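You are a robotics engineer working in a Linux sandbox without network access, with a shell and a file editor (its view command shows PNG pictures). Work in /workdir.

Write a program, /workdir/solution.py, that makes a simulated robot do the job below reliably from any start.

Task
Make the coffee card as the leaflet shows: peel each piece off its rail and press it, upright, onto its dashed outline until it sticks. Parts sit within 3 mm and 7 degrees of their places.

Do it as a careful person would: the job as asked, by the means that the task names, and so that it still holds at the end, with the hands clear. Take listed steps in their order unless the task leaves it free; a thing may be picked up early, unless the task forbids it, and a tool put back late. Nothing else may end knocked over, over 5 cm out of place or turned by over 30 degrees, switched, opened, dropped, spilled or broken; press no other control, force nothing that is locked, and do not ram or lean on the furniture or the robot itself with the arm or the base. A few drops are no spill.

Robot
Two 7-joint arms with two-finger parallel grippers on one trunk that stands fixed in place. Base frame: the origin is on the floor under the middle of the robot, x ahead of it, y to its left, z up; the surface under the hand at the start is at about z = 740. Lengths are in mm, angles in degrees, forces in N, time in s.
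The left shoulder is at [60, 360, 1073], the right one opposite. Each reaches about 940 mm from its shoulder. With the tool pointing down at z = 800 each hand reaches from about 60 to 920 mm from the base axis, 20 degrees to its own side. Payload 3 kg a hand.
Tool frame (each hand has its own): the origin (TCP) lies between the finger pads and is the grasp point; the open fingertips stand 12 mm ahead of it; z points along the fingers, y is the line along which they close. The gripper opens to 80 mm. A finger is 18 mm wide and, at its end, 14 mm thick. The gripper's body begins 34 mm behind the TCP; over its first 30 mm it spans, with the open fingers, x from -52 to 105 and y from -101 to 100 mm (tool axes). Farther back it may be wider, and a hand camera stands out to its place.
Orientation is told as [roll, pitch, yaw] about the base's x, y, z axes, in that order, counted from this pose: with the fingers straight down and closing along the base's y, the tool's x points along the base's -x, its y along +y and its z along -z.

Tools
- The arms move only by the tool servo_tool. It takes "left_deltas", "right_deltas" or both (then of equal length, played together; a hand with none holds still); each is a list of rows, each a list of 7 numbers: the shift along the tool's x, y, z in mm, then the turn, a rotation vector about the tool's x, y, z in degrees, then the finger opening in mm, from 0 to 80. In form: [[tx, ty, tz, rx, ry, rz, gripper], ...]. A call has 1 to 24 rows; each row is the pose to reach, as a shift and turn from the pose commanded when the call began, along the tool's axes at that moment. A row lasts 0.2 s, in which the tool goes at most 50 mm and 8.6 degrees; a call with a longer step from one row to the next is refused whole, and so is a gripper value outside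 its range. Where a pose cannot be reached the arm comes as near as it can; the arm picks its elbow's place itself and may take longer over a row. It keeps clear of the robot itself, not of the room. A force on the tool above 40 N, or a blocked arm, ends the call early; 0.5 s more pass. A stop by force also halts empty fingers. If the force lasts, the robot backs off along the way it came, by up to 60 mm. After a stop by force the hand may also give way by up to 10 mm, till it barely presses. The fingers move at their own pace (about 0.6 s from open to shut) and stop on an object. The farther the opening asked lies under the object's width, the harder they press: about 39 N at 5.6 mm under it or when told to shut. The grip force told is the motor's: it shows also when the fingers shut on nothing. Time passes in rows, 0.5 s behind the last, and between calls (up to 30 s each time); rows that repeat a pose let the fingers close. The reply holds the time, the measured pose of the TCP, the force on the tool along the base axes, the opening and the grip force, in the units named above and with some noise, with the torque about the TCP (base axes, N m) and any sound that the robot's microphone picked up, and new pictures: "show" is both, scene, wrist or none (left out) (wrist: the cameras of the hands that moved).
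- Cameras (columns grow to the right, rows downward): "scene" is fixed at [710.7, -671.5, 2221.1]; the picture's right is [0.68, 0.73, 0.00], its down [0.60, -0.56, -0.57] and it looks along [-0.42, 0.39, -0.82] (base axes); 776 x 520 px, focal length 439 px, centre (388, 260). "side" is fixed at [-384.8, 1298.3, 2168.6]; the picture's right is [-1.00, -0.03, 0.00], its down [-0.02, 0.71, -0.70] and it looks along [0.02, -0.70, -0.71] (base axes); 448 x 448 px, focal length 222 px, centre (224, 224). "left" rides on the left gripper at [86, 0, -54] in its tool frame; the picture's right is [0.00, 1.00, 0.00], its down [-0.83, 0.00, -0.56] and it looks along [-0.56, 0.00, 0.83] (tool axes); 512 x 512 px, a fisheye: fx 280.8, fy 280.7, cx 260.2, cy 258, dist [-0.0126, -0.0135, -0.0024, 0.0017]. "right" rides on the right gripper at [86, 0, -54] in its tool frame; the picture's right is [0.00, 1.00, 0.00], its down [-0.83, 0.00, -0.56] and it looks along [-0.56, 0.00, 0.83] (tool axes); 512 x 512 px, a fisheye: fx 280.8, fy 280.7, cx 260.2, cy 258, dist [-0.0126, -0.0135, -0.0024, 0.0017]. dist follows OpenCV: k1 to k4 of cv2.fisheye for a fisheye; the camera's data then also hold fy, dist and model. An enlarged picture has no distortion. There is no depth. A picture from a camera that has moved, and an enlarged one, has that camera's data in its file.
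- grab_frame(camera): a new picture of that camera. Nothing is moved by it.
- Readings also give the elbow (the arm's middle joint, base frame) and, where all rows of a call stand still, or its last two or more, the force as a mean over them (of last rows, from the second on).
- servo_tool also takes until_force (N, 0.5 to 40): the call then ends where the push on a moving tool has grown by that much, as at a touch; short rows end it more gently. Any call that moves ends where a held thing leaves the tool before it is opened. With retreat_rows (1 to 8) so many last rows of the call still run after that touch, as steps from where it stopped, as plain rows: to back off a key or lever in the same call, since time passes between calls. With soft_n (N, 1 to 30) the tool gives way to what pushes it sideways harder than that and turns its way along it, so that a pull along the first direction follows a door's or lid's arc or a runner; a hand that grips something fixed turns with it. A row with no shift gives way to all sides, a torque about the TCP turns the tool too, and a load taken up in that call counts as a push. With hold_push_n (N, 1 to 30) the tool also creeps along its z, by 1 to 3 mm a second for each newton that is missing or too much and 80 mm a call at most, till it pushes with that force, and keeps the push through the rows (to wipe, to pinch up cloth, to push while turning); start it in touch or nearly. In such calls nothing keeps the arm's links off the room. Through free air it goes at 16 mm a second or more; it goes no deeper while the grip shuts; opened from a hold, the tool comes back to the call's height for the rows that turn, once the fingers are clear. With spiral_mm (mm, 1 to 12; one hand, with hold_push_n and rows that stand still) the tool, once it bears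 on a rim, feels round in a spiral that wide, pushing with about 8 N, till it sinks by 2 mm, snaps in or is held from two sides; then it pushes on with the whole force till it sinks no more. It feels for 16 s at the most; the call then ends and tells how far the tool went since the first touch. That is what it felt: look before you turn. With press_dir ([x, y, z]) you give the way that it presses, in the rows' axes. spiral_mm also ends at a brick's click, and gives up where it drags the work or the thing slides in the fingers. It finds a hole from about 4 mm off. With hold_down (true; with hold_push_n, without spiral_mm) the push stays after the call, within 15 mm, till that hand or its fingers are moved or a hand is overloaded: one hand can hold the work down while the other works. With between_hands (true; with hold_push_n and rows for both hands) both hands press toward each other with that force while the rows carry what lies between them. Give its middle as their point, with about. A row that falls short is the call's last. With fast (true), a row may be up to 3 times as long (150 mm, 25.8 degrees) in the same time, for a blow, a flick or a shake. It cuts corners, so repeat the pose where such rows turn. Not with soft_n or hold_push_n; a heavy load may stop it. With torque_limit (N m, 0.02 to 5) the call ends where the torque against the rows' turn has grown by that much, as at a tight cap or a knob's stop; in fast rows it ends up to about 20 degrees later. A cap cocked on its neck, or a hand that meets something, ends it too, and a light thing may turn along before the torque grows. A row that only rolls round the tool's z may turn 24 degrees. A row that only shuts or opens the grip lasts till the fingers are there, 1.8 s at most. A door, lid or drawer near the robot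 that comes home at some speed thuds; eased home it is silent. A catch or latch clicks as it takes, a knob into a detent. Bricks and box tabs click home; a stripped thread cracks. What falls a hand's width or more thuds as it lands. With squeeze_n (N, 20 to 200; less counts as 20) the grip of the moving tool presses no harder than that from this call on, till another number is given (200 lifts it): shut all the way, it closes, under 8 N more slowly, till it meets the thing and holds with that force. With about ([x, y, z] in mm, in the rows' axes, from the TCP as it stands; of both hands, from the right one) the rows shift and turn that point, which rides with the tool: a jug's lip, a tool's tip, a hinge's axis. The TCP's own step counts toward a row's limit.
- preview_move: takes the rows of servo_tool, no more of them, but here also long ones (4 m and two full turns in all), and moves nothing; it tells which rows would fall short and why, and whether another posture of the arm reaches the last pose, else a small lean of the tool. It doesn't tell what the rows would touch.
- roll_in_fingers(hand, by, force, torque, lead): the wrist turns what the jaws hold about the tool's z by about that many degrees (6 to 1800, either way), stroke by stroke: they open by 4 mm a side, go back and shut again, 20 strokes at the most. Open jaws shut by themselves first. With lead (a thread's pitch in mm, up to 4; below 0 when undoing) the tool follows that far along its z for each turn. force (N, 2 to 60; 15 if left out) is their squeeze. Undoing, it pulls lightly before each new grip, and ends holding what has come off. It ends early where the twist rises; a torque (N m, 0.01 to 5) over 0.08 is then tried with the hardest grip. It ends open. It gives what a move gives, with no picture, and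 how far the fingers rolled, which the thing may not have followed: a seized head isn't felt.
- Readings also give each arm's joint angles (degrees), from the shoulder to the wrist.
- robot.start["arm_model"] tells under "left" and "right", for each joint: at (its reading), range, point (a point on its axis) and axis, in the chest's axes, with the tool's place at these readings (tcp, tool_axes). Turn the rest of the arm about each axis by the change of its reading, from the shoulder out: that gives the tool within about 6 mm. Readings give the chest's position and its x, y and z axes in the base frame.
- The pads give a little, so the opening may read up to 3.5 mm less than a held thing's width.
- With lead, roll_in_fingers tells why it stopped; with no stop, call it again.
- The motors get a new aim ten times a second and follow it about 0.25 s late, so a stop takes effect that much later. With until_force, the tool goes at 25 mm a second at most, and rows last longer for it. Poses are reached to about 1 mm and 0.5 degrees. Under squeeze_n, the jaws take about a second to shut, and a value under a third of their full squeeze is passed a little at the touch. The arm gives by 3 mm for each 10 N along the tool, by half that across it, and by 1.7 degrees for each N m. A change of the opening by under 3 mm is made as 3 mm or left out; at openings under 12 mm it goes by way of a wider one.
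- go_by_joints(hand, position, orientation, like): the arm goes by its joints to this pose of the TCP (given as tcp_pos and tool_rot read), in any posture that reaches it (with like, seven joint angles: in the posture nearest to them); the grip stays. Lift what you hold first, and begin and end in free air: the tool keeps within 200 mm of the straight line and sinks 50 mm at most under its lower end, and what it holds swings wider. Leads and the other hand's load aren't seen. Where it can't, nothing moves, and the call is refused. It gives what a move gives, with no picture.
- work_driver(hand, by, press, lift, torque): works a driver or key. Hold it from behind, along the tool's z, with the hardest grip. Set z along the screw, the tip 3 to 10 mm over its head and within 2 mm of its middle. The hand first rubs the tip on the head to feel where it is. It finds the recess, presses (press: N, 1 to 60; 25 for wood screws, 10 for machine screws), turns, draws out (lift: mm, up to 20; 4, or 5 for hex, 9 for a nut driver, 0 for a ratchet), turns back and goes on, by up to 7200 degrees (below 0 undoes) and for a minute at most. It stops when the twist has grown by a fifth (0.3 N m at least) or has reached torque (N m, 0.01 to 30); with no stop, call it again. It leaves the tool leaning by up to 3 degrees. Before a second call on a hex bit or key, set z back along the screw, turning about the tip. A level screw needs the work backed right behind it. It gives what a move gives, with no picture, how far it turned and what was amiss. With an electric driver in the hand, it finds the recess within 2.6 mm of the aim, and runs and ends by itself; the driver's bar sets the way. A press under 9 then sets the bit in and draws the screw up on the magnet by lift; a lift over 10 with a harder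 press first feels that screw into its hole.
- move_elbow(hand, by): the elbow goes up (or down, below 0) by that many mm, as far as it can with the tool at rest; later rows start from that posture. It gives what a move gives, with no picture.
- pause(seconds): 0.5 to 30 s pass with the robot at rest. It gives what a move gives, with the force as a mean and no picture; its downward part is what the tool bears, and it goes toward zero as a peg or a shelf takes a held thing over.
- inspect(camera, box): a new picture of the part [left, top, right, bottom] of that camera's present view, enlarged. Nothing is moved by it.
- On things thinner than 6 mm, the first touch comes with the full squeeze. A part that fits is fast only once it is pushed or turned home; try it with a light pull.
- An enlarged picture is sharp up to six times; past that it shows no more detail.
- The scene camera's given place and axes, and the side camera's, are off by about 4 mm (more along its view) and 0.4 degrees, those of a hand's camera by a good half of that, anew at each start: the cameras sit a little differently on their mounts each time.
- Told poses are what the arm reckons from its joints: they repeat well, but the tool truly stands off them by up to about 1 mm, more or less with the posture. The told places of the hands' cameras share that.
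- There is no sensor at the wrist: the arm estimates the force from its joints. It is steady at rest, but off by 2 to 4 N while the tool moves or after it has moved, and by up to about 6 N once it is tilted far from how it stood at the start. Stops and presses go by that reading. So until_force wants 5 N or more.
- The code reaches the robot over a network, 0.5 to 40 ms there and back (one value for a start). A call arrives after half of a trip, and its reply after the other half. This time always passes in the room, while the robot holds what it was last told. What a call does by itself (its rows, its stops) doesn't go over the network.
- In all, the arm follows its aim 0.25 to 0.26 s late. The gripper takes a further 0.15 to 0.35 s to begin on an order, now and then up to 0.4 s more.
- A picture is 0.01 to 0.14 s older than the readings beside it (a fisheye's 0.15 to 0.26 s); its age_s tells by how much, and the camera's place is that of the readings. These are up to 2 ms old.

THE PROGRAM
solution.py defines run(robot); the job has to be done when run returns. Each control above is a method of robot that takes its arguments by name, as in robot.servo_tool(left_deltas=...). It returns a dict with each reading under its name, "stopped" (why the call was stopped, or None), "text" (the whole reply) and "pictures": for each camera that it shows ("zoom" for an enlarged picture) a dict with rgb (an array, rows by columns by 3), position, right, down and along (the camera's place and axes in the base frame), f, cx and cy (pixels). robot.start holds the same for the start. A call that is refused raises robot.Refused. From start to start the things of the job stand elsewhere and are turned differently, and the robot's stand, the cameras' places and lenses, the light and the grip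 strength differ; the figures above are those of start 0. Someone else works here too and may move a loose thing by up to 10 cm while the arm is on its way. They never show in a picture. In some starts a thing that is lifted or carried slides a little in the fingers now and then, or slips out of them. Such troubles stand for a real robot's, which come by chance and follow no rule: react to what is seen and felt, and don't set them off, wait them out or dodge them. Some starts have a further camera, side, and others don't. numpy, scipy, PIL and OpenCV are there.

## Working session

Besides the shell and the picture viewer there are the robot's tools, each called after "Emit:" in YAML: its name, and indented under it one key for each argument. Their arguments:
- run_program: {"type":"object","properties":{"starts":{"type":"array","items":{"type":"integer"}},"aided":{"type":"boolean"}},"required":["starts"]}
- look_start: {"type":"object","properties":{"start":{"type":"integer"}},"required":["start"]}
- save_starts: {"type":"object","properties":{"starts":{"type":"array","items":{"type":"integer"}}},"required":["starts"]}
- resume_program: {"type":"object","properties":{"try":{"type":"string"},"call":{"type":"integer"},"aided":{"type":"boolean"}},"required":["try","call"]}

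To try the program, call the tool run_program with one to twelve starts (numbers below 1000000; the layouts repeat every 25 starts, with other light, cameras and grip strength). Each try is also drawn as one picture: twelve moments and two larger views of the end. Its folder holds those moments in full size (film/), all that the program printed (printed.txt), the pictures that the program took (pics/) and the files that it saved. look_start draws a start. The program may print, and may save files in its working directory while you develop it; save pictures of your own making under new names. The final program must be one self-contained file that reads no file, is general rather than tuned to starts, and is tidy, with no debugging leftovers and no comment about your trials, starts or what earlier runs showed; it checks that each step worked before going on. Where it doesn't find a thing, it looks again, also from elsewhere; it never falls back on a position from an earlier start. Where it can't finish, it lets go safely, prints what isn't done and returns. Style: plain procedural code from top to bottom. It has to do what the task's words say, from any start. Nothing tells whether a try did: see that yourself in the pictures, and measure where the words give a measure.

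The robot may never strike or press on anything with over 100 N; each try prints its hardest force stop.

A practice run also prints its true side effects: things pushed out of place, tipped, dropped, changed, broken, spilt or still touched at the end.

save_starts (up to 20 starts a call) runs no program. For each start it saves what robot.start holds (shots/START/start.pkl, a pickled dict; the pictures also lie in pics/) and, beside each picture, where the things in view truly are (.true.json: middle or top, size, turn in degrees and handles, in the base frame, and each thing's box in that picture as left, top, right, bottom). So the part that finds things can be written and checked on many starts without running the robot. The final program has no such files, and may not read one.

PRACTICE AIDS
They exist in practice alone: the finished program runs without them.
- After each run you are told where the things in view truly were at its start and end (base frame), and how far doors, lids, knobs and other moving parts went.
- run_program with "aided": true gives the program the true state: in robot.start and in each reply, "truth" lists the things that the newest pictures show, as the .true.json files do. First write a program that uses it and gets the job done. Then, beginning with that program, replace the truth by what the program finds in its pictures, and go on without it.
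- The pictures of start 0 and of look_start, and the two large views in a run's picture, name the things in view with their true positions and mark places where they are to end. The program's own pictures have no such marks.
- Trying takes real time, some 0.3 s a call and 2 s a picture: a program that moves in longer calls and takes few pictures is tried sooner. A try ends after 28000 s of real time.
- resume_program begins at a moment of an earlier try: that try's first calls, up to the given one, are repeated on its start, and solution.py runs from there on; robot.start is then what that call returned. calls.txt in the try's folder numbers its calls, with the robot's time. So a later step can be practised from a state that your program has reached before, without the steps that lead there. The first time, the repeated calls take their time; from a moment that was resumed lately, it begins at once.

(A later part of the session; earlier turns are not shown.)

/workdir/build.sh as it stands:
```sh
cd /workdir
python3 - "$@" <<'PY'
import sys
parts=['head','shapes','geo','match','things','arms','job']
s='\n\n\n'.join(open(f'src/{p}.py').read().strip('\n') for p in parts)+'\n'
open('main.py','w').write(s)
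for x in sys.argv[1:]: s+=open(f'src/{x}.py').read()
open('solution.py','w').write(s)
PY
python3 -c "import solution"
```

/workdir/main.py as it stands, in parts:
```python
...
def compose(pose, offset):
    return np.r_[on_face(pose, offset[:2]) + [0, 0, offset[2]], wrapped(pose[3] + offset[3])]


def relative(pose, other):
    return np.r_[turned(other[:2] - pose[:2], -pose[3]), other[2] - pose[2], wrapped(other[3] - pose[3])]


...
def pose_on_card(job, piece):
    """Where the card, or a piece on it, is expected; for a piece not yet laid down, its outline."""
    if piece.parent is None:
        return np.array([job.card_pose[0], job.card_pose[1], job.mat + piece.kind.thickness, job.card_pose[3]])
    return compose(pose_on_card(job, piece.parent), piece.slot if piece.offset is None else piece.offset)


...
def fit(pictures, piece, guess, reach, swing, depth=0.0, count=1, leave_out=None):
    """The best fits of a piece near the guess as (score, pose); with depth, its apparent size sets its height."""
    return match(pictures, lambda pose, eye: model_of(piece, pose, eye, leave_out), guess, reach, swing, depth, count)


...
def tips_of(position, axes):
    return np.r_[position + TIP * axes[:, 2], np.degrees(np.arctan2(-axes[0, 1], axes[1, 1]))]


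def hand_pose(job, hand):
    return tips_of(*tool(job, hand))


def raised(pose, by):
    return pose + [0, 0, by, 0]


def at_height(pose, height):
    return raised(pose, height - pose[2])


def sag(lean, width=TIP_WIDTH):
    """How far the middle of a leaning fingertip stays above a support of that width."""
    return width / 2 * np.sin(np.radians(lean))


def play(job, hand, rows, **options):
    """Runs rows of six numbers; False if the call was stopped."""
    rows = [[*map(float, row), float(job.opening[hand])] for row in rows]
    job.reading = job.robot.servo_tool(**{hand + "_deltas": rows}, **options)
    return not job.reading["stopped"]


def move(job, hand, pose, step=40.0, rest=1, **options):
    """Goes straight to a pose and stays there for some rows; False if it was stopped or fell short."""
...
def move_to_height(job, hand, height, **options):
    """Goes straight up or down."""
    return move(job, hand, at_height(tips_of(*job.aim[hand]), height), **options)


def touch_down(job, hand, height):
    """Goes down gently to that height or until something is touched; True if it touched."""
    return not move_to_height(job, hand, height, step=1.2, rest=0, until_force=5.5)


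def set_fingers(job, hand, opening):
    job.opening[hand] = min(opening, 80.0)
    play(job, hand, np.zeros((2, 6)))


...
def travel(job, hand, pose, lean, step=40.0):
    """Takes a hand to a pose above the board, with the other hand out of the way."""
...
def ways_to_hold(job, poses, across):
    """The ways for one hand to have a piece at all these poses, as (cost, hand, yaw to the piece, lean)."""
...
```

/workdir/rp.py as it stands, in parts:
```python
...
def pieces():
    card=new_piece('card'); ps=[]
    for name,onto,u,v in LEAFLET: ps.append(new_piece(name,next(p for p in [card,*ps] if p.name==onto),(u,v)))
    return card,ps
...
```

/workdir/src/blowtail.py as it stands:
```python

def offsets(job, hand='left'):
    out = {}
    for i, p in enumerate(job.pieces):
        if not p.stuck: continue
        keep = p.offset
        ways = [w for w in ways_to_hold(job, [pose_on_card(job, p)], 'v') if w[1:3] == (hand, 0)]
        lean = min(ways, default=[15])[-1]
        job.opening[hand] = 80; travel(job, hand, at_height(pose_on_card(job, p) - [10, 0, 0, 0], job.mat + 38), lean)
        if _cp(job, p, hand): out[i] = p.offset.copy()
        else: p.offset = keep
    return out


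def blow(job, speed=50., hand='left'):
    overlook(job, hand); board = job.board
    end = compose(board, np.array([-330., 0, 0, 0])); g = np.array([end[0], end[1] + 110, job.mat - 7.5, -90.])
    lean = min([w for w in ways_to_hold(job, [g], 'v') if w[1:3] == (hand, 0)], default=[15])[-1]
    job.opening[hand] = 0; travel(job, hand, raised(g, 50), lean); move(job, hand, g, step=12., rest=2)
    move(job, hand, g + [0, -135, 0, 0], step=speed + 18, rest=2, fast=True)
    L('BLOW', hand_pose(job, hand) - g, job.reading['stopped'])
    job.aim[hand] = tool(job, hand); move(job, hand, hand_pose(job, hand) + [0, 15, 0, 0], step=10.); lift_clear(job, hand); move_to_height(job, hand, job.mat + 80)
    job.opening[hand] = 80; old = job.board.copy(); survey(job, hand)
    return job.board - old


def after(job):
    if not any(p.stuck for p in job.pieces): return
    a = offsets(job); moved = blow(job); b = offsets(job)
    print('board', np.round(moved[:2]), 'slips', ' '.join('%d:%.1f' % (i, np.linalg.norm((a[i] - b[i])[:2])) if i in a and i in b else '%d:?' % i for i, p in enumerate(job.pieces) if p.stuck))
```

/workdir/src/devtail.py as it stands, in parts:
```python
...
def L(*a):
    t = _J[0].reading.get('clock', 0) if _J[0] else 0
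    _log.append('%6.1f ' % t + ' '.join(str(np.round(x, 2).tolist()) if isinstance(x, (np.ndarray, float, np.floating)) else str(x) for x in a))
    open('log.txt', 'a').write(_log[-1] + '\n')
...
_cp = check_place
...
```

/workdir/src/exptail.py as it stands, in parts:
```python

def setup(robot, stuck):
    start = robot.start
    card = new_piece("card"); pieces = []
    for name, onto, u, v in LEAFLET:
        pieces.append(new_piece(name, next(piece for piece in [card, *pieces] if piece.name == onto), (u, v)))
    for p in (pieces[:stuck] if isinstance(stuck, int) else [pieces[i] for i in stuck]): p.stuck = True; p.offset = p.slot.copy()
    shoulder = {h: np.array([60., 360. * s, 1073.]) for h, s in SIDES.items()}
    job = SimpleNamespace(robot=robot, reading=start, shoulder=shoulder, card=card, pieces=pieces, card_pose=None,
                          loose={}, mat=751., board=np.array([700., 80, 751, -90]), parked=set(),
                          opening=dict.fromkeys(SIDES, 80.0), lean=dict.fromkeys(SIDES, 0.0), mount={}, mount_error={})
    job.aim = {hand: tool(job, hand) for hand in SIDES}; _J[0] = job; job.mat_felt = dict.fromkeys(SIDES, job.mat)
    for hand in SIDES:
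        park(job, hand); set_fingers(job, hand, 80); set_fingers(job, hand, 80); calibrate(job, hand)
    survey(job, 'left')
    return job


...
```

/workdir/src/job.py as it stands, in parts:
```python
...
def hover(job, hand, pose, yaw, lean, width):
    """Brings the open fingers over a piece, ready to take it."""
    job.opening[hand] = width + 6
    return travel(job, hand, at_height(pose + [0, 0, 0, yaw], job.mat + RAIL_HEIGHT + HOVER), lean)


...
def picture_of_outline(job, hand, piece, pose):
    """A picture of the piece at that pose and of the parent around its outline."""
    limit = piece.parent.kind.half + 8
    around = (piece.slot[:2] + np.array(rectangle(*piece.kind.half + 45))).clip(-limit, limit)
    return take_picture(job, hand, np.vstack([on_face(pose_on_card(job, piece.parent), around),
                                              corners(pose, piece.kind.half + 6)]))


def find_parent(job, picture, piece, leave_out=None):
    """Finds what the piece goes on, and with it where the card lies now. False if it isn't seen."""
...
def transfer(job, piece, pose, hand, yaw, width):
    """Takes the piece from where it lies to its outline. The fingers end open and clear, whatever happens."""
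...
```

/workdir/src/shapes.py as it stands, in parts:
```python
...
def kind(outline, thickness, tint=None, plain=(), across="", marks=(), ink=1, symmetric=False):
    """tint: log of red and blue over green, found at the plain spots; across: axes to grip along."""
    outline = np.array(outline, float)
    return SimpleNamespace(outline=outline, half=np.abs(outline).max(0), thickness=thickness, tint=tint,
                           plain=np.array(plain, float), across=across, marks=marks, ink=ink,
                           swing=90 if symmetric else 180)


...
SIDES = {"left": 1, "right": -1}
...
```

```bash
cd /workdir && python3 - <<'E'
s=open('src/exptail.py').read()
s=s.replace("def setup(robot, stuck):\n    start = robot.start","def setup(robot, stuck, start=None):\n    start = start or robot.start")
open('src/exptail.py','w').write(s)
s=open('src/blowtail.py').read()
s=s.replace("def offsets(job, hand='left'):","def offsets(job, hand='left', which=None):").replace("        if not p.stuck: continue\n","        if not p.stuck or (which and i not in which): continue\n")
s=s.replace("def after(job):","def after(job, which=None):").replace("a = offsets(job); moved = blow(job); b = offsets(job)","a = offsets(job, which=which); moved = blow(job); b = offsets(job, which=which)").replace("enumerate(job.pieces) if p.stuck))","enumerate(job.pieces) if p.stuck and (not which or i in which)))")
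open('src/blowtail.py','w').write(s)
E
cat > src/exp1.py <<'E'


def run(robot):
    r = robot.servo_tool(right_deltas=[[0, 0, -z, 0, 0, 0, 0] for z in (1, 2, 4, 8, 14, 22, 30, 30)])
    job = setup(robot, 11, r)
    after(job, (10,))
E
sh build.sh devtail exptail blowtail exp1
```

```text
(no output)
```

Emit:
resume_program:
  try: "050_start18"
  call: 389

```text
start 18: the program ran to its end; ended at 697 s after 37 calls; force stops 0; side effects: none; picture: runs/051_start18/film.png
truly, at the start (base frame, mm): tan ribbed panel middle [680.0, 335.0, 760.0], turned -90.0 degrees; white lower panel middle [585.0, 335.0, 760.0], turned -90.0 degrees; red cup cutout middle [595.0, -115.0, 761.0], turned -90.0 degrees; steam cutout middle [680.0, -116.0, 761.0], turned -90.0 degrees; teal cup cutout middle [595.0, -170.0, 761.0], turned -90.0 degrees; steam cutout middle [680.0, -171.0, 761.0], turned -90.0 degrees; yellow cup cutout middle [595.0, -60.0, 761.0], turned -90.0 degrees; steam cutout middle [680.0, -61.0, 761.0], turned -90.0 degrees; oval coffee label middle [770.0, 380.0, 761.0], turned -90.0 degrees; pink greeting banner middle [770.0, 290.0, 761.0], turned -90.0 degrees; large brown card middle [680.0, 110.0, 751.0], turned -90.0 degrees; green project board middle [680.0, 110.0, 749.0], turned -90.0 degrees
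truly, at the end (base frame, mm): tan ribbed panel middle [709.0, 78.0, 753.0], turned -90.0 degrees; white lower panel middle [648.0, 77.0, 753.0], turned -90.0 degrees; red cup cutout middle [654.0, 144.0, 755.0], turned -90.0 degrees; steam cutout middle [700.0, 51.0, 755.0], turned -90.0 degrees; small heart cutout middle [759.0, -147.0, 761.0], turned -90.0 degrees; teal cup cutout middle [654.0, 49.0, 755.0], turned -90.0 degrees; steam cutout middle [702.0, 14.0, 755.0], turned -89.0 degrees; small heart cutout middle [760.0, -202.0, 761.0], turned -90.0 degrees; yellow cup cutout middle [655.0, 13.0, 755.0], turned -90.0 degrees; steam cutout middle [700.0, 145.0, 755.0], turned -90.0 degrees; small heart cutout middle [653.0, 148.0, 758.0], turned -89.0 degrees; oval coffee label middle [655.0, 96.0, 755.0], turned -89.0 degrees; pink greeting banner middle [721.0, 98.0, 755.0], turned -89.0 degrees; green project board middle [678.0, 78.0, 749.0], turned -90.0 degrees; large brown card middle [678.0, 77.0, 751.0], turned -90.0 degrees; coffee card leaflet middle [942.0, 98.0, 873.0], turned -90.0 degrees
board [ -1. -31.] slips 10:2.9
```

Emit:
resume_program:
  try: "050_start18"
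  call: 391

```text
start 18: the program ran to its end; ended at 703 s after 37 calls; force stops 0; side effects: none; picture: runs/052_start18/film.png
truly, at the start (base frame, mm): tan ribbed panel middle [680.0, 335.0, 760.0], turned -90.0 degrees; white lower panel middle [585.0, 335.0, 760.0], turned -90.0 degrees; red cup cutout middle [595.0, -115.0, 761.0], turned -90.0 degrees; steam cutout middle [680.0, -116.0, 761.0], turned -90.0 degrees; teal cup cutout middle [595.0, -170.0, 761.0], turned -90.0 degrees; steam cutout middle [680.0, -171.0, 761.0], turned -90.0 degrees; yellow cup cutout middle [595.0, -60.0, 761.0], turned -90.0 degrees; steam cutout middle [680.0, -61.0, 761.0], turned -90.0 degrees; oval coffee label middle [770.0, 380.0, 761.0], turned -90.0 degrees; pink greeting banner middle [770.0, 290.0, 761.0], turned -90.0 degrees; large brown card middle [680.0, 110.0, 751.0], turned -90.0 degrees; green project board middle [680.0, 110.0, 749.0], turned -90.0 degrees
truly, at the end (base frame, mm): tan ribbed panel middle [709.0, 81.0, 753.0], turned -90.0 degrees; white lower panel middle [648.0, 80.0, 753.0], turned -90.0 degrees; red cup cutout middle [654.0, 147.0, 755.0], turned -90.0 degrees; steam cutout middle [700.0, 54.0, 755.0], turned -90.0 degrees; small heart cutout middle [760.0, -145.0, 761.0], turned -90.0 degrees; teal cup cutout middle [655.0, 52.0, 755.0], turned -90.0 degrees; steam cutout middle [702.0, 17.0, 755.0], turned -89.0 degrees; small heart cutout middle [760.0, -200.0, 761.0], turned -90.0 degrees; yellow cup cutout middle [655.0, 15.0, 755.0], turned -90.0 degrees; steam cutout middle [701.0, 147.0, 755.0], turned -90.0 degrees; small heart cutout middle [654.0, 151.0, 758.0], turned -88.0 degrees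; oval coffee label middle [655.0, 98.0, 755.0], turned -89.0 degrees; pink greeting banner middle [722.0, 100.0, 755.0], turned -89.0 degrees; green project board middle [678.0, 79.0, 749.0], turned -90.0 degrees; large brown card middle [678.0, 80.0, 751.0], turned -90.0 degrees; coffee card leaflet middle [942.0, 98.0, 873.0], turned -90.0 degrees
board [ -0. -30.] slips 10:3.8
```

Emit:
resume_program:
  try: "050_start18"
  call: 392

```text
start 18: the program ran to its end; ended at 708 s after 37 calls; force stops 0; side effects: none; picture: runs/053_start18/film.png
truly, at the start (base frame, mm): tan ribbed panel middle [680.0, 335.0, 760.0], turned -90.0 degrees; white lower panel middle [585.0, 335.0, 760.0], turned -90.0 degrees; red cup cutout middle [595.0, -115.0, 761.0], turned -90.0 degrees; steam cutout middle [680.0, -116.0, 761.0], turned -90.0 degrees; teal cup cutout middle [595.0, -170.0, 761.0], turned -90.0 degrees; steam cutout middle [680.0, -171.0, 761.0], turned -90.0 degrees; yellow cup cutout middle [595.0, -60.0, 761.0], turned -90.0 degrees; steam cutout middle [680.0, -61.0, 761.0], turned -90.0 degrees; oval coffee label middle [770.0, 380.0, 761.0], turned -90.0 degrees; pink greeting banner middle [770.0, 290.0, 761.0], turned -90.0 degrees; large brown card middle [680.0, 110.0, 751.0], turned -90.0 degrees; green project board middle [680.0, 110.0, 749.0], turned -90.0 degrees
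truly, at the end (base frame, mm): tan ribbed panel middle [709.0, 80.0, 753.0], turned -90.0 degrees; white lower panel middle [648.0, 79.0, 753.0], turned -90.0 degrees; red cup cutout middle [654.0, 146.0, 755.0], turned -90.0 degrees; steam cutout middle [700.0, 53.0, 755.0], turned -90.0 degrees; small heart cutout middle [759.0, -146.0, 761.0], turned -90.0 degrees; teal cup cutout middle [654.0, 51.0, 755.0], turned -90.0 degrees; steam cutout middle [702.0, 16.0, 755.0], turned -89.0 degrees; small heart cutout middle [760.0, -201.0, 761.0], turned -90.0 degrees; yellow cup cutout middle [655.0, 15.0, 755.0], turned -90.0 degrees; steam cutout middle [700.0, 146.0, 755.0], turned -90.0 degrees; small heart cutout middle [653.0, 149.0, 758.0], turned -89.0 degrees; oval coffee label middle [655.0, 98.0, 755.0], turned -89.0 degrees; pink greeting banner middle [721.0, 99.0, 755.0], turned -89.0 degrees; green project board middle [678.0, 79.0, 749.0], turned -90.0 degrees; large brown card middle [678.0, 79.0, 751.0], turned -90.0 degrees; coffee card leaflet middle [942.0, 98.0, 873.0], turned -90.0 degrees
board [ -2. -31.] slips 10:2.3
```

```bash
cd /workdir && cat > src/exp1.py <<'E'


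def plain_press(job, piece, hand, yaw, depth, off=(0, 0), lean=0.0):
    pose = pose_on_card(job, piece)
    job.opening[hand] = 30; travel(job, hand, at_height(pose + [0, 0, 0, yaw], job.mat + 33), lean)
    _cp(job, piece, hand); spot = compose(pose_on_card(job, piece), np.array([*off, sag(lean), yaw]))
    set_fingers(job, hand, 0.0)
    move(job, hand, raised(spot, 10), step=20.0, rest=0); move(job, hand, raised(spot, 3), step=4.0, rest=2)
    touch_down(job, hand, spot[2] - 7)
    inward = job.shoulder[hand][:2] - spot[:2]
    direction = np.array([*0.29 * inward / np.linalg.norm(inward), -1, 0])
    surface = tips_of(*job.aim[hand])
    move(job, hand, surface + depth * direction, step=1.0, rest=5)
    print('F', job.reading[hand + '_ft_force'], 'at', np.round(hand_pose(job, hand) - spot, 1))
    move(job, hand, surface - 1.5 * direction, step=1.0, rest=1)
    move_to_height(job, hand, spot[2] + 10, step=5.0, rest=0)


def run(robot):
    r = robot.servo_tool(right_deltas=[[0, 0, -z, 0, 0, 0, 0] for z in (1, 2, 4, 8, 14, 22, 30, 30)])
    job = setup(robot, 11, r)
    plain_press(job, job.pieces[10], 'left', 0, 7)
    after(job, (10,))
E
sh build.sh devtail exptail blowtail exp1
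```

```text
(no output)
```

Emit:
resume_program:
  try: "050_start18"
  call: 392

```text
start 18: the program ran to its end; ended at 722 s after 47 calls; force stops 0; side effects: none; picture: runs/054_start18/film.png
truly, at the start (base frame, mm): tan ribbed panel middle [680.0, 335.0, 760.0], turned -90.0 degrees; white lower panel middle [585.0, 335.0, 760.0], turned -90.0 degrees; red cup cutout middle [595.0, -115.0, 761.0], turned -90.0 degrees; steam cutout middle [680.0, -116.0, 761.0], turned -90.0 degrees; teal cup cutout middle [595.0, -170.0, 761.0], turned -90.0 degrees; steam cutout middle [680.0, -171.0, 761.0], turned -90.0 degrees; yellow cup cutout middle [595.0, -60.0, 761.0], turned -90.0 degrees; steam cutout middle [680.0, -61.0, 761.0], turned -90.0 degrees; oval coffee label middle [770.0, 380.0, 761.0], turned -90.0 degrees; pink greeting banner middle [770.0, 290.0, 761.0], turned -90.0 degrees; large brown card middle [680.0, 110.0, 751.0], turned -90.0 degrees; green project board middle [680.0, 110.0, 749.0], turned -90.0 degrees
truly, at the end (base frame, mm): tan ribbed panel middle [709.0, 80.0, 753.0], turned -90.0 degrees; white lower panel middle [648.0, 79.0, 753.0], turned -90.0 degrees; red cup cutout middle [654.0, 146.0, 755.0], turned -90.0 degrees; steam cutout middle [700.0, 53.0, 755.0], turned -90.0 degrees; small heart cutout middle [759.0, -147.0, 761.0], turned -90.0 degrees; teal cup cutout middle [654.0, 51.0, 755.0], turned -90.0 degrees; steam cutout middle [702.0, 16.0, 755.0], turned -89.0 degrees; small heart cutout middle [759.0, -202.0, 761.0], turned -90.0 degrees; yellow cup cutout middle [655.0, 15.0, 755.0], turned -90.0 degrees; steam cutout middle [701.0, 146.0, 755.0], turned -90.0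 degrees; small heart cutout middle [654.0, 146.0, 758.0], turned -89.0 degrees; oval coffee label middle [655.0, 98.0, 755.0], turned -89.0 degrees; pink greeting banner middle [721.0, 99.0, 755.0], turned -90.0 degrees; green project board middle [678.0, 78.0, 749.0], turned -90.0 degrees; large brown card middle [678.0, 79.0, 751.0], turned -90.0 degrees; coffee card leaflet middle [942.0, 98.0, 873.0], turned -90.0 degrees
F [1.1, -0.2, 15.3] at [ 0.4  0.4 -0.2  0.1]
board [ -0. -31.] slips 10:0.0
```

```bash
cd /workdir && sed -n 160,256p src/rig.py; grep -n "" runs/050_start18/calls.txt | sed -n '468,482p' | cut -c1-60; sed -n '/764.2/,/775/p' runs/050_start18/log.txt | cut -c1-140 | head -12
```

```text
        print(label, ' '.join(out)); L('RESULT', label, ' '.join(out))


def chain_of(piece):
    return (chain_of(piece.parent) if piece.parent else []) + [piece]


def measure2(job, piece, hand='left'):
    """x of each link of the chain at the piece's place."""
    chain = chain_of(piece); job.opening[hand] = 76; job.parked.discard(hand)
    move(job, hand, at_height(pose_on_card(job, piece) + [8, 0, 0, 0], job.mat + 42), step=25., rest=3)
    picture = take_picture(job, hand, corners(pose_on_card(job, job.card), job.card.kind.half + 8))
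    old = [pose_on_card(job, p) for p in chain]; new = []; scores = []
    for p, guess, nxt in zip(chain, old, chain[1:] + [None]):
        for c in p.children: c._s = c.stuck
        sc, w = fit([picture], p, guess, 7, 4 if p.kind.half[0] > 60 else 10, leave_out=nxt)[0]; new.append(w); scores.append(sc)
    job.card_pose = new[0]
    for p, a, b in zip(chain[1:], new, new[1:]): p.offset = relative(a, b)
    moved = np.array([compose(n, relative(o, old[-1]))[0] - old[-1][0] for o, n in zip(old, new)])
    L('M2', np.array(scores), moved)
    return moved


def fence_trials(job, piece, plan, hand='left'):
    measure2(job, piece); measure2(job, piece); spot = pose_on_card(job, piece)
    set_fingers(job, hand, 0.0); move(job, hand, raised(spot, 8), step=20.0, rest=0); move(job, hand, raised(spot, 2), step=4.0, rest=2)
    touch_down(job, hand, spot[2] - 6); move_to_height(job, hand, spot[2] - 1.5, step=1., rest=3); zs = hand_pose(job, hand)[2]
    move_to_height(job, hand, spot[2] + 8, step=5.0, rest=0)
    chain = chain_of(piece)
    for label, script, n in plan:
        out = []
        for _ in range(n):
            # reset: push against the fence until a link gives, then put the loose part back
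            link = getattr(job, 'link', None)
            for _ in range(6):
                if link is not None: break
                shove(job, piece, 1, 4.4); m = measure2(job, piece); d = np.diff(m)
                if d.max() > 0.9: link = int(d.argmax()) + 1
            if link is None: out.append('?'); continue
            off = (chain[link].offset - chain[link].slot)[1] - 0.5
            if abs(off) > 0.8:
                shove(job, piece, -np.sign(off), min(abs(off), 4)); measure2(job, piece)
            move_to_height(job, hand, pose_on_card(job, piece)[2] + 10, step=20., rest=0)
            if callable(script):
                set_fingers(job, hand, 0.0); script(job, hand, at_height(pose_on_card(job, piece), zs)); f = []
            else: f = tap(job, piece, zs, script)
            shove(job, piece, -1, 2.3); m = measure2(job, piece); d = np.abs(np.diff(m))
            job.link = int(d.argmax()) + 1 if d.max() > 0.9 else None
            L('TRIAL', label, 'link', link, m, np.array(f))
            out.append(chain[link].name[0] + ('+' if job.link is None and m[0] < -0.9 else '?' if job.link is None else 'X' + chain[job.link].name[0]) + ('%.0f' % f[-1][0] if f else ''))
        print(label, ' '.join(out)); L('RESULT', label, ' '.join(out))


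ROLL = [0.0]; _ta = tool_axes
def tool_axes(a):
    return _ta([a[0] + (ROLL[0] if isinstance(a[0], int) else 0), a[1], a[2]])


def snap(job, piece, hand='left'):
    """Breaks the piece's bond by squeezing between its edge and its parent's."""
    parent = piece.parent; pose = pose_on_card(job, parent)
    side = 1 if (piece.offset - piece.slot)[1] > 0 else -1
    by = min(abs((piece.offset - piece.slot)[1]) + 1.2, 3.5); by = max(by, 2.2)
    hi, lo = piece.offset[1] + side * piece.kind.half[1], -side * parent.kind.half[1]
    width = abs(hi - lo); z_hi, z_lo = pose[2] + 1.0, pose[2] - parent.kind.thickness + 0.6
    ROLL[0] = float(side * np.degrees(np.arctan2(z_hi - z_lo, width + 3)))
    g = compose(pose, np.array([piece.offset[0], (hi + lo) / 2, (z_hi + z_lo) / 2 - pose[2], 0]))
    job.opening[hand] = width + 5
    move(job, hand, raised(g, 10), step=20., rest=1); move(job, hand, g, step=3., rest=1)
    set_fingers(job, hand, width - by - 0.7); set_fingers(job, hand, width + 5)
    move(job, hand, raised(g, 10), step=5., rest=0); ROLL[0] = 0.0


def free_trials(job, piece, plan, hand='left'):
    measure2(job, piece); measure2(job, piece); spot = pose_on_card(job, piece)
    set_fingers(job, hand, 0.0); move(job, hand, raised(spot, 8), step=20.0, rest=0); move(job, hand, raised(spot, 2), step=4.0, rest=2)
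    touch_down(job, hand, spot[2] - 6); move_to_height(job, hand, spot[2] - 1.0, step=1., rest=3); zs = hand_pose(job, hand)[2]
    move_to_height(job, hand, spot[2] + 8, step=5.0, rest=0)
    home = job.card_pose[0]; res = {}
    for k in range(max(n for _, _, n in plan)):
        for label, script, n in plan:
            if k >= n: continue
            snap(job, piece); m = measure2(job, piece); broke = abs(m[-1] - m[-2]) > 0.7
            if callable(script):
                set_fingers(job, hand, 0.0); f = script(job, hand, at_height(pose_on_card(job, piece), zs)); f = [] if f in (True, False, None) else f
            else: f = tap(job, piece, zs, script)
            drag = measure2(job, piece)
            sign = -1 if job.card_pose[0] > home else 1
            shove(job, piece, sign, 2.3); m = measure2(job, piece); d = np.abs(np.diff(m))
            L('TRIAL', label, 'broke', broke, 'drag', drag, 'test', m, 'F', np.array(f), 'turn', piece.offset[3])
            res.setdefault(label, []).append(('' if broke else '~') + ('+' if d.max() < 0.7 and m[0] * sign > 0.9 else '?' if d.max() < 0.7 else 'X' + chain_of(piece)[int(d.argmax()) + 1].name[0] + '%.1f' % (m[int(d.argmax())] * sign)))
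    for label, out in res.items(): print(piece.name, label, ' '.join(out))


def only_touch(job, hand, spot):
    move(job, hand, raised(spot, 10), step=20.0, rest=0); move(job, hand, raised(spot, 3), step=4.0, rest=2)
    touch_down(job, hand, spot[2] - 7); play(job, hand, np.zeros((6, 6)))
468:468 781.4 s servo_tool
469:469 781.4 s inspect
470:470 783.9 s servo_tool
471:471 783.9 s inspect
472:472 786.3 s servo_tool
473:473 786.3 s inspect
474:474 788.5 s servo_tool
475:475 788.5 s inspect
476:476 790.8 s servo_tool
477:477 790.8 s inspect
478:478 793.0 s servo_tool
479:479 793.1 s inspect
480:480 795.0 s servo_tool
481:481 795.0 s inspect
482:482 797.4 s servo_tool
 213.6          l 2 [709.9, 66.3, 764.2, -90.1] err [-0.6, -0.3, -0.1, -0.1] F [0.3, 0.3, -1.0] gap 0.0 19.9  
 215.3          l 6 [710.2, 111.3, 779.6, -90.2] err [-0.1, -0.3, 0.3, -0.2] F [-0.9, -1.3, -0.6] gap 79.8 0.1  
 215.3   press => True P
 215.3   check_place ...
 215.3     fit card pic 17 [0.72] [679.1, 111.02, 752.3, -90.31] dz 0.0 guess [679.02, 111.29, 752.3, -90.24] t 0.3
 215.3     fit card pic 17 [0.72, 0.44, 0.44] [679.1, 111.02, 752.3, -90.31] dz 0.0 guess [679.02, 111.29, 752.3, -90.24] t 0.5
 215.3     fit tan panel pic 17 [0.78] [710.25, 111.44, 754.3, -90.01] dz 0.0 guess [709.6, 110.86, 754.3, -90.31] t 0.5
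 215.3   check_place => True -0.6,0.6,0.3
 215.3   choose ...
 215.3   choose => 
yellow cup l/0/0
 219.1          l 9 [594.1, -56.3, 783.8, -90.0] err [-0.1, 0.1, -0.5, 0.1] F [1.2, -1.0, -0.5] gap 33.6 0.1  
```

```bash
cd /workdir && python3 - <<'E'
s=open('src/blowtail.py').read()
s=s.replace("""    end = compose(board, np.array([-330., 0, 0, 0])); g = np.array([end[0], end[1] + 110, job.mat - 7.5, -90.])
    lean = min([w for w in ways_to_hold(job, [g], 'v') if w[1:3] == (hand, 0)], default=[15])[-1]""","""    k = SIDES[hand]; end = compose(board, np.array([-330. * k, 0, 0, 0])); g = np.array([end[0], end[1] + 110 * k, job.mat - 7.5, -90. * k])
    lean = min([w for w in ways_to_hold(job, [g], 'v') if w[1:3] == (hand, 0)], default=[15])[-1]""")
s=s.replace("g + [0, -135, 0, 0]","g + [0, -135 * k, 0, 0]").replace("hand_pose(job, hand) + [0, 15, 0, 0]","hand_pose(job, hand) + [0, 15 * k, 0, 0]")
open('src/blowtail.py','w').write(s)
E
cat > src/loop.py <<'E'


def lean_for(job, pose, hand, yaw):
    return min([w for w in ways_to_hold(job, [pose], 'uv') if w[1:3] == (hand, yaw)], default=[15])[-1]


def look_at(job, piece, hand, yaw):
    pose = pose_on_card(job, piece); keep = piece.offset
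    job.opening[hand] = 30; travel(job, hand, at_height(pose + [0, 0, 0, yaw], job.mat + 33), lean_for(job, pose, hand, yaw))
    picture = picture_of_outline(job, hand, piece.parent, pose_on_card(job, piece.parent))
    find_parent(job, picture, piece.parent, leave_out=piece.parent)
    for p in (piece.parent, piece):
        sc, w = fit([picture], p, pose_on_card(job, p), 7, 15, leave_out=piece)[0]
        p.offset = relative(pose_on_card(job, p.parent), w)
    return np.r_[piece.parent.offset[:2], piece.offset[:2]]


_twist = [False]; _sf = set_fingers
def set_fingers(job, hand, opening):
    _sf(job, hand, opening)
    if _twist[0] and 0 < opening < _twist[0] - 1:
        _twist[0] = False
        play(job, hand, [[0, 0, 0, 0, 0, a] for a in (5, 10, 10, 5, 0, 0)])


def relay(job, piece, hand, yaw):
    look_at(job, piece, hand, yaw); pose = pose_on_card(job, piece); width = 2 * piece.kind.half[1]
    piece.stuck = False; piece.offset = None; _twist[0] = width
    ok = hover(job, hand, pose, yaw, lean_for(job, pose, hand, yaw), width) and transfer(job, piece, pose, hand, yaw, width)
    piece.stuck = True; piece.offset = piece.slot.copy(); _twist[0] = False
    return ok


def variant(job, piece, hand, yaw, lean=0, off=(0, 0), depth=7, rest=5, how=None):
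    pose = pose_on_card(job, piece)
    job.lean[hand] = lean = max(lean, lean_for(job, pose, hand, yaw))
    spot = compose(compose(pose, np.array([0, 0, sag(lean), yaw])), np.array([*off, 0, 0]))
    set_fingers(job, hand, 0.0)
    if how: how(job, hand, spot); return 'lean %d' % lean
    move(job, hand, raised(spot, 10), step=20.0, rest=0); move(job, hand, raised(spot, 3), step=4.0, rest=2)
    idle = np.array(job.reading[hand + '_ft_force'])
    touch_down(job, hand, spot[2] - 7)
    inward = job.shoulder[hand][:2] - spot[:2]
    direction = np.array([*0.29 * inward / np.linalg.norm(inward), -1, 0])
    surface = tips_of(*job.aim[hand])
    move(job, hand, surface + depth * direction, step=1.0, rest=rest)
    out = 'lean %d F%.0f at %s' % (lean, job.reading[hand + '_ft_force'][2] - idle[2], np.round(relative(pose + [0, 0, 0, yaw], hand_pose(job, hand))[:3], 1).tolist())
    move(job, hand, surface - 1.5 * direction, step=1.0, rest=1)
    move_to_height(job, hand, spot[2] + 10, step=5.0, rest=0)
    return out


def loop(job, plan, hand='right', yaw=180, which=(10, 11, 12)):
    bonded = dict.fromkeys(which, True); res = {}; plan = list(plan)
    while plan:
        todo = []
        for i in which:
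            if not plan: break
            piece = job.pieces[i]; label, kw = plan.pop(0)
            relay(job, piece, hand, yaw); look_at(job, piece, hand, yaw)
            info = '' if kw is None else variant(job, piece, hand, yaw, **kw)
            todo.append((i, label, info, look_at(job, piece, hand, yaw)))
        blow(job, hand='left' if job.board[1] > 30 else 'right')
        for i, label, info, a in todo:
            d = look_at(job, job.pieces[i], hand, yaw) - a; cup, heart = np.linalg.norm(d[:2]), np.linalg.norm(d[2:])
            mark = ('+' if heart < 0.9 else 'X' if heart > 1.4 else '?') + ('c' if cup > 1.4 else '')
            res.setdefault(label, []).append(mark); L('TRIAL', label, i, mark, info, 'cup %.1f heart %.1f' % (cup, heart), 'off', (a[2:] - job.pieces[i].slot[:2]))
    for label, marks in res.items(): print(label, ' '.join(marks))
E
cat > src/exp1.py <<'E'


def run(robot):
    job = setup(robot, 13)
    blow(job); blow(job)
    V = [('none', None), ('centre', {}), ('x+9', dict(off=(9, 0))), ('x-9', dict(off=(-9, 0))), ('y7', dict(off=(0, 7))),
         ('l5o4', dict(lean=5, off=(4, 0))), ('l10o8', dict(lean=10, off=(8, 0)))]
    loop(job, V * 3)
E
sh build.sh devtail exptail blowtail loop exp1; sed -n '/ 764.2  *press =>/,$p' runs/050_start18/log.txt | cut -c1-100 | grep -v fit | head -12; sed -n '452,462p' runs/050_start18/calls.txt
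```

```text
 764.2   press => True P
 764.2   check_place ...
 764.2   check_place => True -0.6,-0.2,0.2
 768.5          r 17 [456.6, -479.1, 1001.0, -0.3] err [-3.4, 1.0, -0.9, -0.3] F [-0.7, -1.6, -0.4] 
 772.0          l 15 [636.4, 107.2, 789.8, -89.9] err [-2.7, -1.2, -0.1, -0.3] F [0.3, -0.1, -0.3] g
 773.3          l 4 [639.7, 108.7, 789.9, -89.4] err [0.6, 0.3, -0.0, 0.2] F [-0.9, -1.7, -0.7] gap 
 773.3   check_place ...
 773.3   check_place => True -0.4,0.5,0.4
 776.2          l 5 [699.0, 110.6, 790.0, -90.0] err [-0.3, 0.4, 0.4, -0.0] F [-0.7, -1.5, 0.1] gap 
 776.2   check_place ...
 776.2   check_place => True -0.4,0.1,0.3
 779.4          l 6 [645.4, 46.2, 789.7, -90.0] err [0.6, -0.0, 0.1, -0.1] F [1.0, -0.4, -1.2] gap 8
452 749.5 s servo_tool
453 752.0 s servo_tool
454 755.3 s servo_tool
455 758.6 s servo_tool
456 762.0 s servo_tool
457 762.9 s servo_tool
458 764.2 s servo_tool
459 764.2 s inspect
460 768.5 s servo_tool
461 772.0 s servo_tool
462 773.3 s servo_tool
```

Emit:
resume_program:
  try: "050_start18"
  call: 460

```text
start 18: the program ran to its end; ended at 1896 s after 890 calls; force stops 0; side effects: none; picture: runs/055_start18/film.png
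truly, at the start (base frame, mm): tan ribbed panel middle [680.0, 335.0, 760.0], turned -90.0 degrees; white lower panel middle [585.0, 335.0, 760.0], turned -90.0 degrees; red cup cutout middle [595.0, -115.0, 761.0], turned -90.0 degrees; steam cutout middle [680.0, -116.0, 761.0], turned -90.0 degrees; teal cup cutout middle [595.0, -170.0, 761.0], turned -90.0 degrees; steam cutout middle [680.0, -171.0, 761.0], turned -90.0 degrees; yellow cup cutout middle [595.0, -60.0, 761.0], turned -90.0 degrees; steam cutout middle [680.0, -61.0, 761.0], turned -90.0 degrees; oval coffee label middle [770.0, 380.0, 761.0], turned -90.0 degrees; pink greeting banner middle [770.0, 290.0, 761.0], turned -90.0 degrees; large brown card middle [680.0, 110.0, 751.0], turned -90.0 degrees; green project board middle [680.0, 110.0, 749.0], turned -90.0 degrees
truly, at the end (base frame, mm): tan ribbed panel middle [710.0, 30.0, 753.0], turned -90.0 degrees; white lower panel middle [649.0, 29.0, 753.0], turned -90.0 degrees; red cup cutout middle [656.0, 96.0, 755.0], turned -90.0 degrees; steam cutout middle [701.0, 3.0, 755.0], turned -90.0 degrees; small heart cutout middle [655.0, -33.0, 758.0], turned -89.0 degrees; teal cup cutout middle [656.0, 1.0, 755.0], turned -89.0 degrees; steam cutout middle [702.0, -34.0, 755.0], turned -89.0 degrees; small heart cutout middle [655.0, 4.0, 758.0], turned -87.0 degrees; yellow cup cutout middle [656.0, -35.0, 755.0], turned -90.0 degrees; steam cutout middle [701.0, 96.0, 755.0], turned -90.0 degrees; small heart cutout middle [655.0, 99.0, 758.0], turned -89.0 degrees; oval coffee label middle [656.0, 48.0, 755.0], turned -89.0 degrees; pink greeting banner middle [722.0, 49.0, 755.0], turned -89.0 degrees; large brown card middle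 [678.0, 29.0, 751.0], turned -90.0 degrees; green project board middle [678.0, 28.0, 749.0], turned -90.0 degrees; coffee card leaflet middle [942.0, 98.0, 873.0], turned -90.0 degrees
none X X X
centre + X +
x+9 + + +
x-9 + + +
y7 + X +
l5o4 + + +
l10o8 + + +
```

```bash
cd /workdir && grep TRIAL runs/055_start18/log.txt | cut -c8-150; grep -c FAIL runs/055_start18/log.txt
```

```text
TRIAL none 10 X  cup 0.1 heart 2.5 off [0.25, 0.63]
TRIAL centre 11 + lean 0 F12 at [-0.2, -0.3, 0.5] cup 0.3 heart 0.0 off [-0.29, 0.41]
TRIAL x+9 12 + lean 0 F12 at [9.3, -0.2, 0.3] cup 0.2 heart 0.0 off [-0.66, 0.01]
TRIAL x-9 10 + lean 0 F10 at [-9.2, -0.2, 0.4] cup 0.1 heart 0.0 off [-0.56, 0.29]
TRIAL y7 11 + lean 0 F11 at [0.1, 6.7, 0.2] cup 0.1 heart 0.0 off [-0.69, 0.33]
TRIAL l5o4 12 + lean 5 F11 at [4.3, 0.5, 1.1] cup 0.1 heart 0.0 off [-0.36, 0.51]
TRIAL l10o8 10 + lean 10 F10 at [8.0, 0.3, 1.8] cup 0.2 heart 0.0 off [-0.64, 0.1]
TRIAL none 11 X  cup 0.3 heart 2.8 off [-0.34, 0.43]
TRIAL centre 12 X lean 0 F12 at [0.1, 0.2, 0.3] cup 0.1 heart 3.7 off [-0.65, -0.55]
TRIAL x+9 10 + lean 0 F11 at [9.2, 0.3, 0.5] cup 0.2 heart 0.0 off [0.02, 0.16]
TRIAL x-9 11 + lean 0 F12 at [-9.0, -0.2, 0.4] cup 0.2 heart 0.0 off [-0.48, 0.2]
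TRIAL y7 12 X lean 0 F12 at [0.0, 7.0, 0.3] cup 0.1 heart 2.9 off [-0.35, -0.14]
TRIAL l5o4 10 + lean 5 F12 at [3.7, 0.2, 1.1] cup 0.0 heart 0.0 off [-0.32, 0.6]
TRIAL l10o8 11 + lean 10 F10 at [7.7, 0.0, 2.0] cup 0.0 heart 0.0 off [-0.64, 0.43]
TRIAL none 12 X  cup 0.1 heart 3.1 off [0.21, 0.51]
TRIAL centre 10 + lean 0 F11 at [0.0, -0.2, 0.3] cup 0.1 heart 0.0 off [-0.06, 0.24]
TRIAL x+9 11 + lean 0 F14 at [8.8, -0.1, 0.4] cup 0.2 heart 0.0 off [-0.9, 0.07]
TRIAL x-9 12 + lean 0 F13 at [-8.9, -0.0, 0.4] cup 0.2 heart 0.0 off [-0.51, -0.26]
TRIAL y7 10 + lean 0 F10 at [0.3, 7.1, 0.5] cup 0.1 heart 0.0 off [-1.08, 0.21]
TRIAL l5o4 11 + lean 5 F11 at [4.3, -0.2, 1.3] cup 0.1 heart 0.0 off [-0.82, 0.23]
TRIAL l10o8 12 + lean 10 F10 at [8.0, 0.1, 1.8] cup 0.0 heart 0.0 off [-0.5, -0.25]
3
```

```bash
cd /workdir && python3 - <<'E'
import re
L=open('runs/055_start18/log.txt').read().split('\n')
marks=[l.split()[2:5] for l in L if 'TRIAL' in l]
idx=[i for i,l in enumerate(L) if 'lay_down =>' in l]
def P(l):
    m=re.findall(r'\[([^\]]*)\]',l); return [list(map(float,x.split(','))) for x in m[:3]]
import numpy as np
for k,i in enumerate(idx):
    lay=L[i-1]; end=idx[k+1] if k+1<len(idx) else len(L)
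    seg=[l for l in L[i:end] if ' gap 0.0' in l and l.split()[1]=='r'][:7]
    s='%-14s lay z%.1f F%.1f %s|'%(' '.join(marks[k]),P(lay)[1][2],P(lay)[2][2],'T' if 'stopped' in lay else ' ')
    if marks[k][0]!='none':
        p0,_,f0=P(seg[2])
        for l in seg[3:6]:
            p,_,f=P(l); s+=' d%s f%s'%(np.round(np.array(p)-p0,1)[:3].tolist(),np.round(np.array(f)-f0).astype(int).tolist())
    print(s.replace(', ',','))
E
grep FAIL runs/055_start18/log.txt | cut -c1-100
```

```text
none 10 X      lay z0.5 F-0.1  |
centre 11 +    lay z0.1 F0.6  | d[0.4,0.2,-2.7] f[1,0,1] d[0.4,0.2,-2.9] f[2,-1,12] d[0.4,1.1,-1.7] f[-1,0,1]
x+9 12 +       lay z0.1 F1.2  | d[0.8,0.0,-2.6] f[0,0,0] d[0.6,-0.3,-2.8] f[-1,1,10] d[0.6,-0.4,-1.5] f[0,0,-2]
x-9 10 +       lay z-0.1 F0.8 T| d[0.2,0.0,-2.4] f[0,0,-1] d[0.2,0.0,-2.7] f[0,-2,11] d[-0.3,0.1,-1.4] f[0,0,-1]
y7 11 +        lay z0.4 F-0.6  | d[-0.2,0.1,-1.6] f[0,-1,0] d[-0.2,0.0,-2.0] f[0,0,11] d[0.3,0.0,-0.4] f[0,-1,-1]
l5o4 12 +      lay z0.0 F-0.4  | d[0.2,0.0,-2.3] f[-1,2,0] d[0.1,0.1,-2.6] f[1,3,10] d[0.1,-0.3,-1.4] f[1,1,-1]
 920.3   line_up => None LINEFAIL
1492.9   line_up => None LINEFAIL
1841.2   line_up => None LINEFAILTraceback (most recent call last):
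  File "<stdin>", line 13, in <module>
IndexError: list index out of range
```

```bash
cd /workdir && python3 - <<'E'
import re
L=open('runs/055_start18/log.txt').read().split('\n')
for i,l in enumerate(L):
    if 'LINEFAIL' in l:
        j=max(k for k in range(i) if 'pick_up =>' in L[k])
        for x in L[j-5:i+3]: print(re.sub(r' +',' ',x)[:135])
        print(); break
print([l[:45] for l in L if 'LINEFAIL' in l or 'TRIAL' in l])
E
```

```text
 896.9 r 2 [655.7, -12.9, 757.6, 90.5] err [0.2, 0.0, -0.2, 0.0] F [0.1, -0.8, 0.6] gap 14.1 0.0 
 897.8 r 2 [655.7, -12.9, 757.6, 90.4] err [0.2, 0.0, -0.2, -0.1] F [0.4, -1.0, 0.3] gap 11.0 17.1 
 899.5 r 6 [655.3, -13.1, 757.8, 90.4] err [-0.2, -0.2, -0.0, -0.1] F [-1.7, -1.3, -0.3] gap 11.0 17.3 
 900.6 r 3 [654.9, -12.9, 761.5, 90.4] err [-0.7, 0.0, -0.1, -0.1] F [-1.3, -1.9, 0.4] gap 11.0 17.1 
 901.8 r 3 [655.5, -12.3, 784.4, 90.4] err [0.1, 0.6, 0.4, -0.1] F [-0.2, -1.6, -0.6] gap 11.0 17.4 
 901.8 pick_up => [0.17, -0.22, 2.8, -179.91] mat 751.0 
 901.8 line_up ...
 903.1 r 4 [655.1, -13.4, 783.3, 90.4] err [-0.3, -0.0, 0.5, 0.3] F [-0.6, -2.3, -0.6] gap 11.0 16.8 
 903.1 fit heart pic 38 [0.43] [655.12, -14.06, 786.1, -89.43] dz 0.0 guess [655.34, -13.22, 786.1, -89.51] t 0.0
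 903.1 fit heart pic 38 [0.42, 0.36, 0.22] [655.12, -14.06, 786.1, -89.45] dz 0.0 guess [655.34, -13.22, 786.1, -89.51] t 0.1
 903.1 held heart pic 38 shift [-0.84, 0.23, 0.0, 0.07] now [-0.66, 0.01, 2.8, -179.83]
 903.1 fit yellow cup pic 38 [0.18] [655.82, -16.73, 757.0, -89.76] dz 0.0 guess [656.18, -14.98, 757.0, -89.76] t 0.1
 903.1 fit yellow cup pic 38 [0.21, 0.15, 0.1] [655.82, -18.7, 757.0, -89.76] dz 0.0 guess [656.18, -14.98, 757.0, -89.76] t 0.2
 904.9 r 4 [655.3, -12.3, 797.7, 89.9] err [-0.4, 0.2, -0.1, -0.2] F [-1.5, -1.8, 0.3] gap 11.0 16.8 
 904.9 fit heart pic 39 [0.35] [655.43, -13.04, 800.5, -91.19] dz 0.0 guess [655.31, -12.96, 800.5, -89.93] t 0.0
 904.9 fit heart pic 39 [0.37, 0.33, 0.2] [654.88, -25.56, 800.5, -65.6] dz 0.0 guess [655.31, -12.96, 800.5, -89.93] t 0.1
 904.9 held heart pic 39 shift [-0.08, -0.12, 0.0, 358.75] now [-0.74, -0.11, 2.8, 178.91]
 904.9 fit yellow cup pic 39 [0.17] [656.05, -15.8, 757.0, -89.68] dz 0.0 guess [656.18, -14.98, 757.0, -89.76] t 0.1
 904.9 fit yellow cup pic 39 [0.19, 0.11, 0.1] [656.05, -18.28, 757.0, -89.44] dz 0.0 guess [656.18, -14.98, 757.0, -89.76] t 0.2
 907.4 r 7 [654.9, -12.7, 882.5, 91.5] err [-0.7, -0.2, -0.3, 0.2] F [0.1, -1.4, -1.0] gap 11.0 17.2 
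 907.4 fit heart pic 40 [0.4] [655.09, -13.97, 885.3, -92.25] dz 0.0 guess [655.0, -13.43, 885.3, -89.59] t 0.0
 907.4 fit heart pic 40 [0.4, 0.32, 0.29] [655.09, -13.97, 885.3, -92.25] dz 0.0 guess [655.0, -13.43, 885.3, -89.59] t 0.1
 907.4 held heart pic 40 shift [-0.53, -0.08, 0.0, -2.67] now [-1.27, -0.19, 2.8, 176.25]
 907.4 fit card pic 40 [0.7, 0.47, 0.44, 0.37, 0.33] [681.6, 47.75, 752.0, -89.71] dz 0.0 guess [680.71, 49.41, 752.0, -90.02] t 3.4
 912.8 r 7 [656.7, -14.1, 782.6, 91.5] err [-0.1, 0.1, -0.2, -0.1] F [-0.6, -0.9, -0.9] gap 11.0 17.2 
 912.8 fit heart pic 41 [0.45] [656.64, -14.71, 785.4, -88.24] dz 0.0 guess [656.8, -14.83, 785.4, -89.59] t 0.0
 912.8 fit heart pic 41 [0.44, 0.31, 0.24] [656.64, -14.71, 785.4, -88.22] dz 0.0 guess [656.8, -14.83, 785.4, -89.59] t 0.1
 912.8 held heart pic 41 shift [0.13, 0.16, 0.0, -358.65] now [-0.61, 0.04, 2.8, -179.74]
 912.8 fit yellow cup pic 41 [0.2] [656.05, -18.76, 757.0, -89.57] dz 0.0 guess [657.42, -16.77, 757.0, -89.45] t 0.1
 912.8 fit yellow cup pic 41 [0.2, 0.14, 0.12] [656.05, -18.77, 757.0, -89.58] dz 0.0 guess [657.42, -16.77, 757.0, -89.45] t 0.2
 914.7 r 4 [656.2, -12.2, 784.3, 90.5] err [0.6, 0.1, -0.1, 0.1] F [-1.2, -0.9, -0.6] gap 11.0 17.1 
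 920.3 r 24 [656.0, -12.5, 757.4, 90.5] err [0.3, -0.2, 2.4, 0.1] F [-1.4, -1.3, 0.8] gap 11.0 16.6 stopped in row 24 (right hand): TOU
 920.3 line_up => None LINEFAIL
 921.6 r 2 [656.0, -12.5, 757.4, 90.5] err [0.3, -0.2, 2.4, 0.1] F [-1.5, -1.5, 0.6] gap 18.1 0.0 
 923.3 r 6 [655.7, -12.2, 783.9, 90.5] err [-0.1, 0.1, -0.1, 0.1] F [-1.0, -1.4, -1.3] gap 18.1 0.1 

[' 920.3   line_up => None LINEFAIL', ' 970.9 TRIAL none 10 X  cup 0.1 heart 2.5 off', ' 973.5 TRIAL centre 11 + lean 0 F12 at [-0.2,', ' 975.7 TRIAL x+9 12 + lean 0 F12 at [9.3, -0.', '1120.7 TRIAL x-9 10 + lean 0 F10 at [-9.2, -0', '1123.3 TRIAL y7 11 + lean 0 F11 at [0.1, 6.7,', '1125.6 TRIAL l5o4 12 + lean 5 F11 at [4.3, 0.', '1264.3 TRIAL l10o8 10 + lean 10 F10 at [8.0, ', '1266.8 TRIAL none 11 X  cup 0.3 heart 2.8 off', '1269.0 TRIAL centre 12 X lean 0 F12 at [0.1, ', '1413.3 TRIAL x+9 10 + lean 0 F11 at [9.2, 0.3', '1415.9 TRIAL x-9 11 + lean 0 F12 at [-9.0, -0', '1418.1 TRIAL y7 12 X lean 0 F12 at [0.0, 7.0,', '1492.9   line_up => None LINEFAIL', '1570.2 TRIAL l5o4 10 + lean 5 F12 at [3.7, 0.', '1573.1 TRIAL l10o8 11 + lean 10 F10 at [7.7, ', '1575.3 TRIAL none 12 X  cup 0.1 heart 3.1 off', '1721.6 TRIAL centre 10 + lean 0 F11 at [0.0, ', '1724.5 TRIAL x+9 11 + lean 0 F14 at [8.8, -0.', '1726.8 TRIAL x-9 12 + lean 0 F13 at [-8.9, -0', '1841.2   line_up => None LINEFAIL', '1891.4 TRIAL y7 10 + lean 0 F10 at [0.3, 7.1,', '1893.9 TRIAL l5o4 11 + lean 5 F11 at [4.3, -0', '1896.1 TRIAL l10o8 12 + lean 10 F10 at [8.0, ']
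```

```bash
cd /workdir && ls runs/055_start18/pics | grep -v json | sed -n '38,44p' | tr '\n' ' '; cat t26.py | head -20; grep "fit yellow cup" runs/055_start18/log.txt | awk '{print $1,$6,$7}' | tr '\n' ';' | cut -c1-1500
```

```text
1156_zoom.png 1157_zoom.png 1158_zoom.png 1159_zoom.png 1160_zoom.png 1161_zoom.png 1164_zoom.png from rp import *
import sys
ims=[]
for a in sys.argv[1:]:
    run,n=a.split(':'); p=pic(run,int(n)); ims.append(cv2.resize(p['rgb'],(480,480),interpolation=cv2.INTER_AREA))
while len(ims)%3: ims.append(ims[0]*0)
cv2.imwrite('my/a.png',np.vstack([np.hstack(ims[i:i+3]) for i in range(0,len(ims),3)])[:,:,::-1])
889.9 36 [0.74];903.1 38 [0.18];903.1 38 [0.21,;904.9 39 [0.17];904.9 39 [0.19,;912.8 41 [0.2];912.8 41 [0.2,;924.6 42 [0.74];939.7 43 [0.74];975.7 54 [0.74];1059.8 67 [0.74];1073.7 69 [0.75];1073.7 69 [0.76,;1082.3 71 [0.74];1097.0 72 [0.74];1125.6 83 [0.74];1194.6 96 [0.74];1208.6 98 [0.73];1208.6 98 [0.74,;1217.2 100 [0.73];1232.7 101 [0.73];1269.0 112 [0.69];1352.2 125 [0.69];1366.2 127 [0.73];1366.2 127 [0.74,;1374.5 129 [0.72];1389.5 130 [0.72];1418.1 141 [0.74];1513.9 156 [0.74];1528.1 158 [0.73];1528.1 158 [0.74,;1536.5 160 [0.74];1538.7 161 [0.74];1575.3 172 [0.7];1658.6 185 [0.7];1673.0 187 [0.73];1673.0 187 [0.74,;1681.8 189 [0.73];1696.5 190 [0.72];1726.8 201 [0.73];1809.7 214 [0.72];1823.3 216 [0.19];1823.3 216 [0.19,;1825.2 217 [0.21];1825.2 217 [0.21,;1833.8 219 [0.19];1833.8 219 [0.19,;1845.6 220 [0.75];1859.8 221 [0.75];1896.1 232 [0.74];
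```

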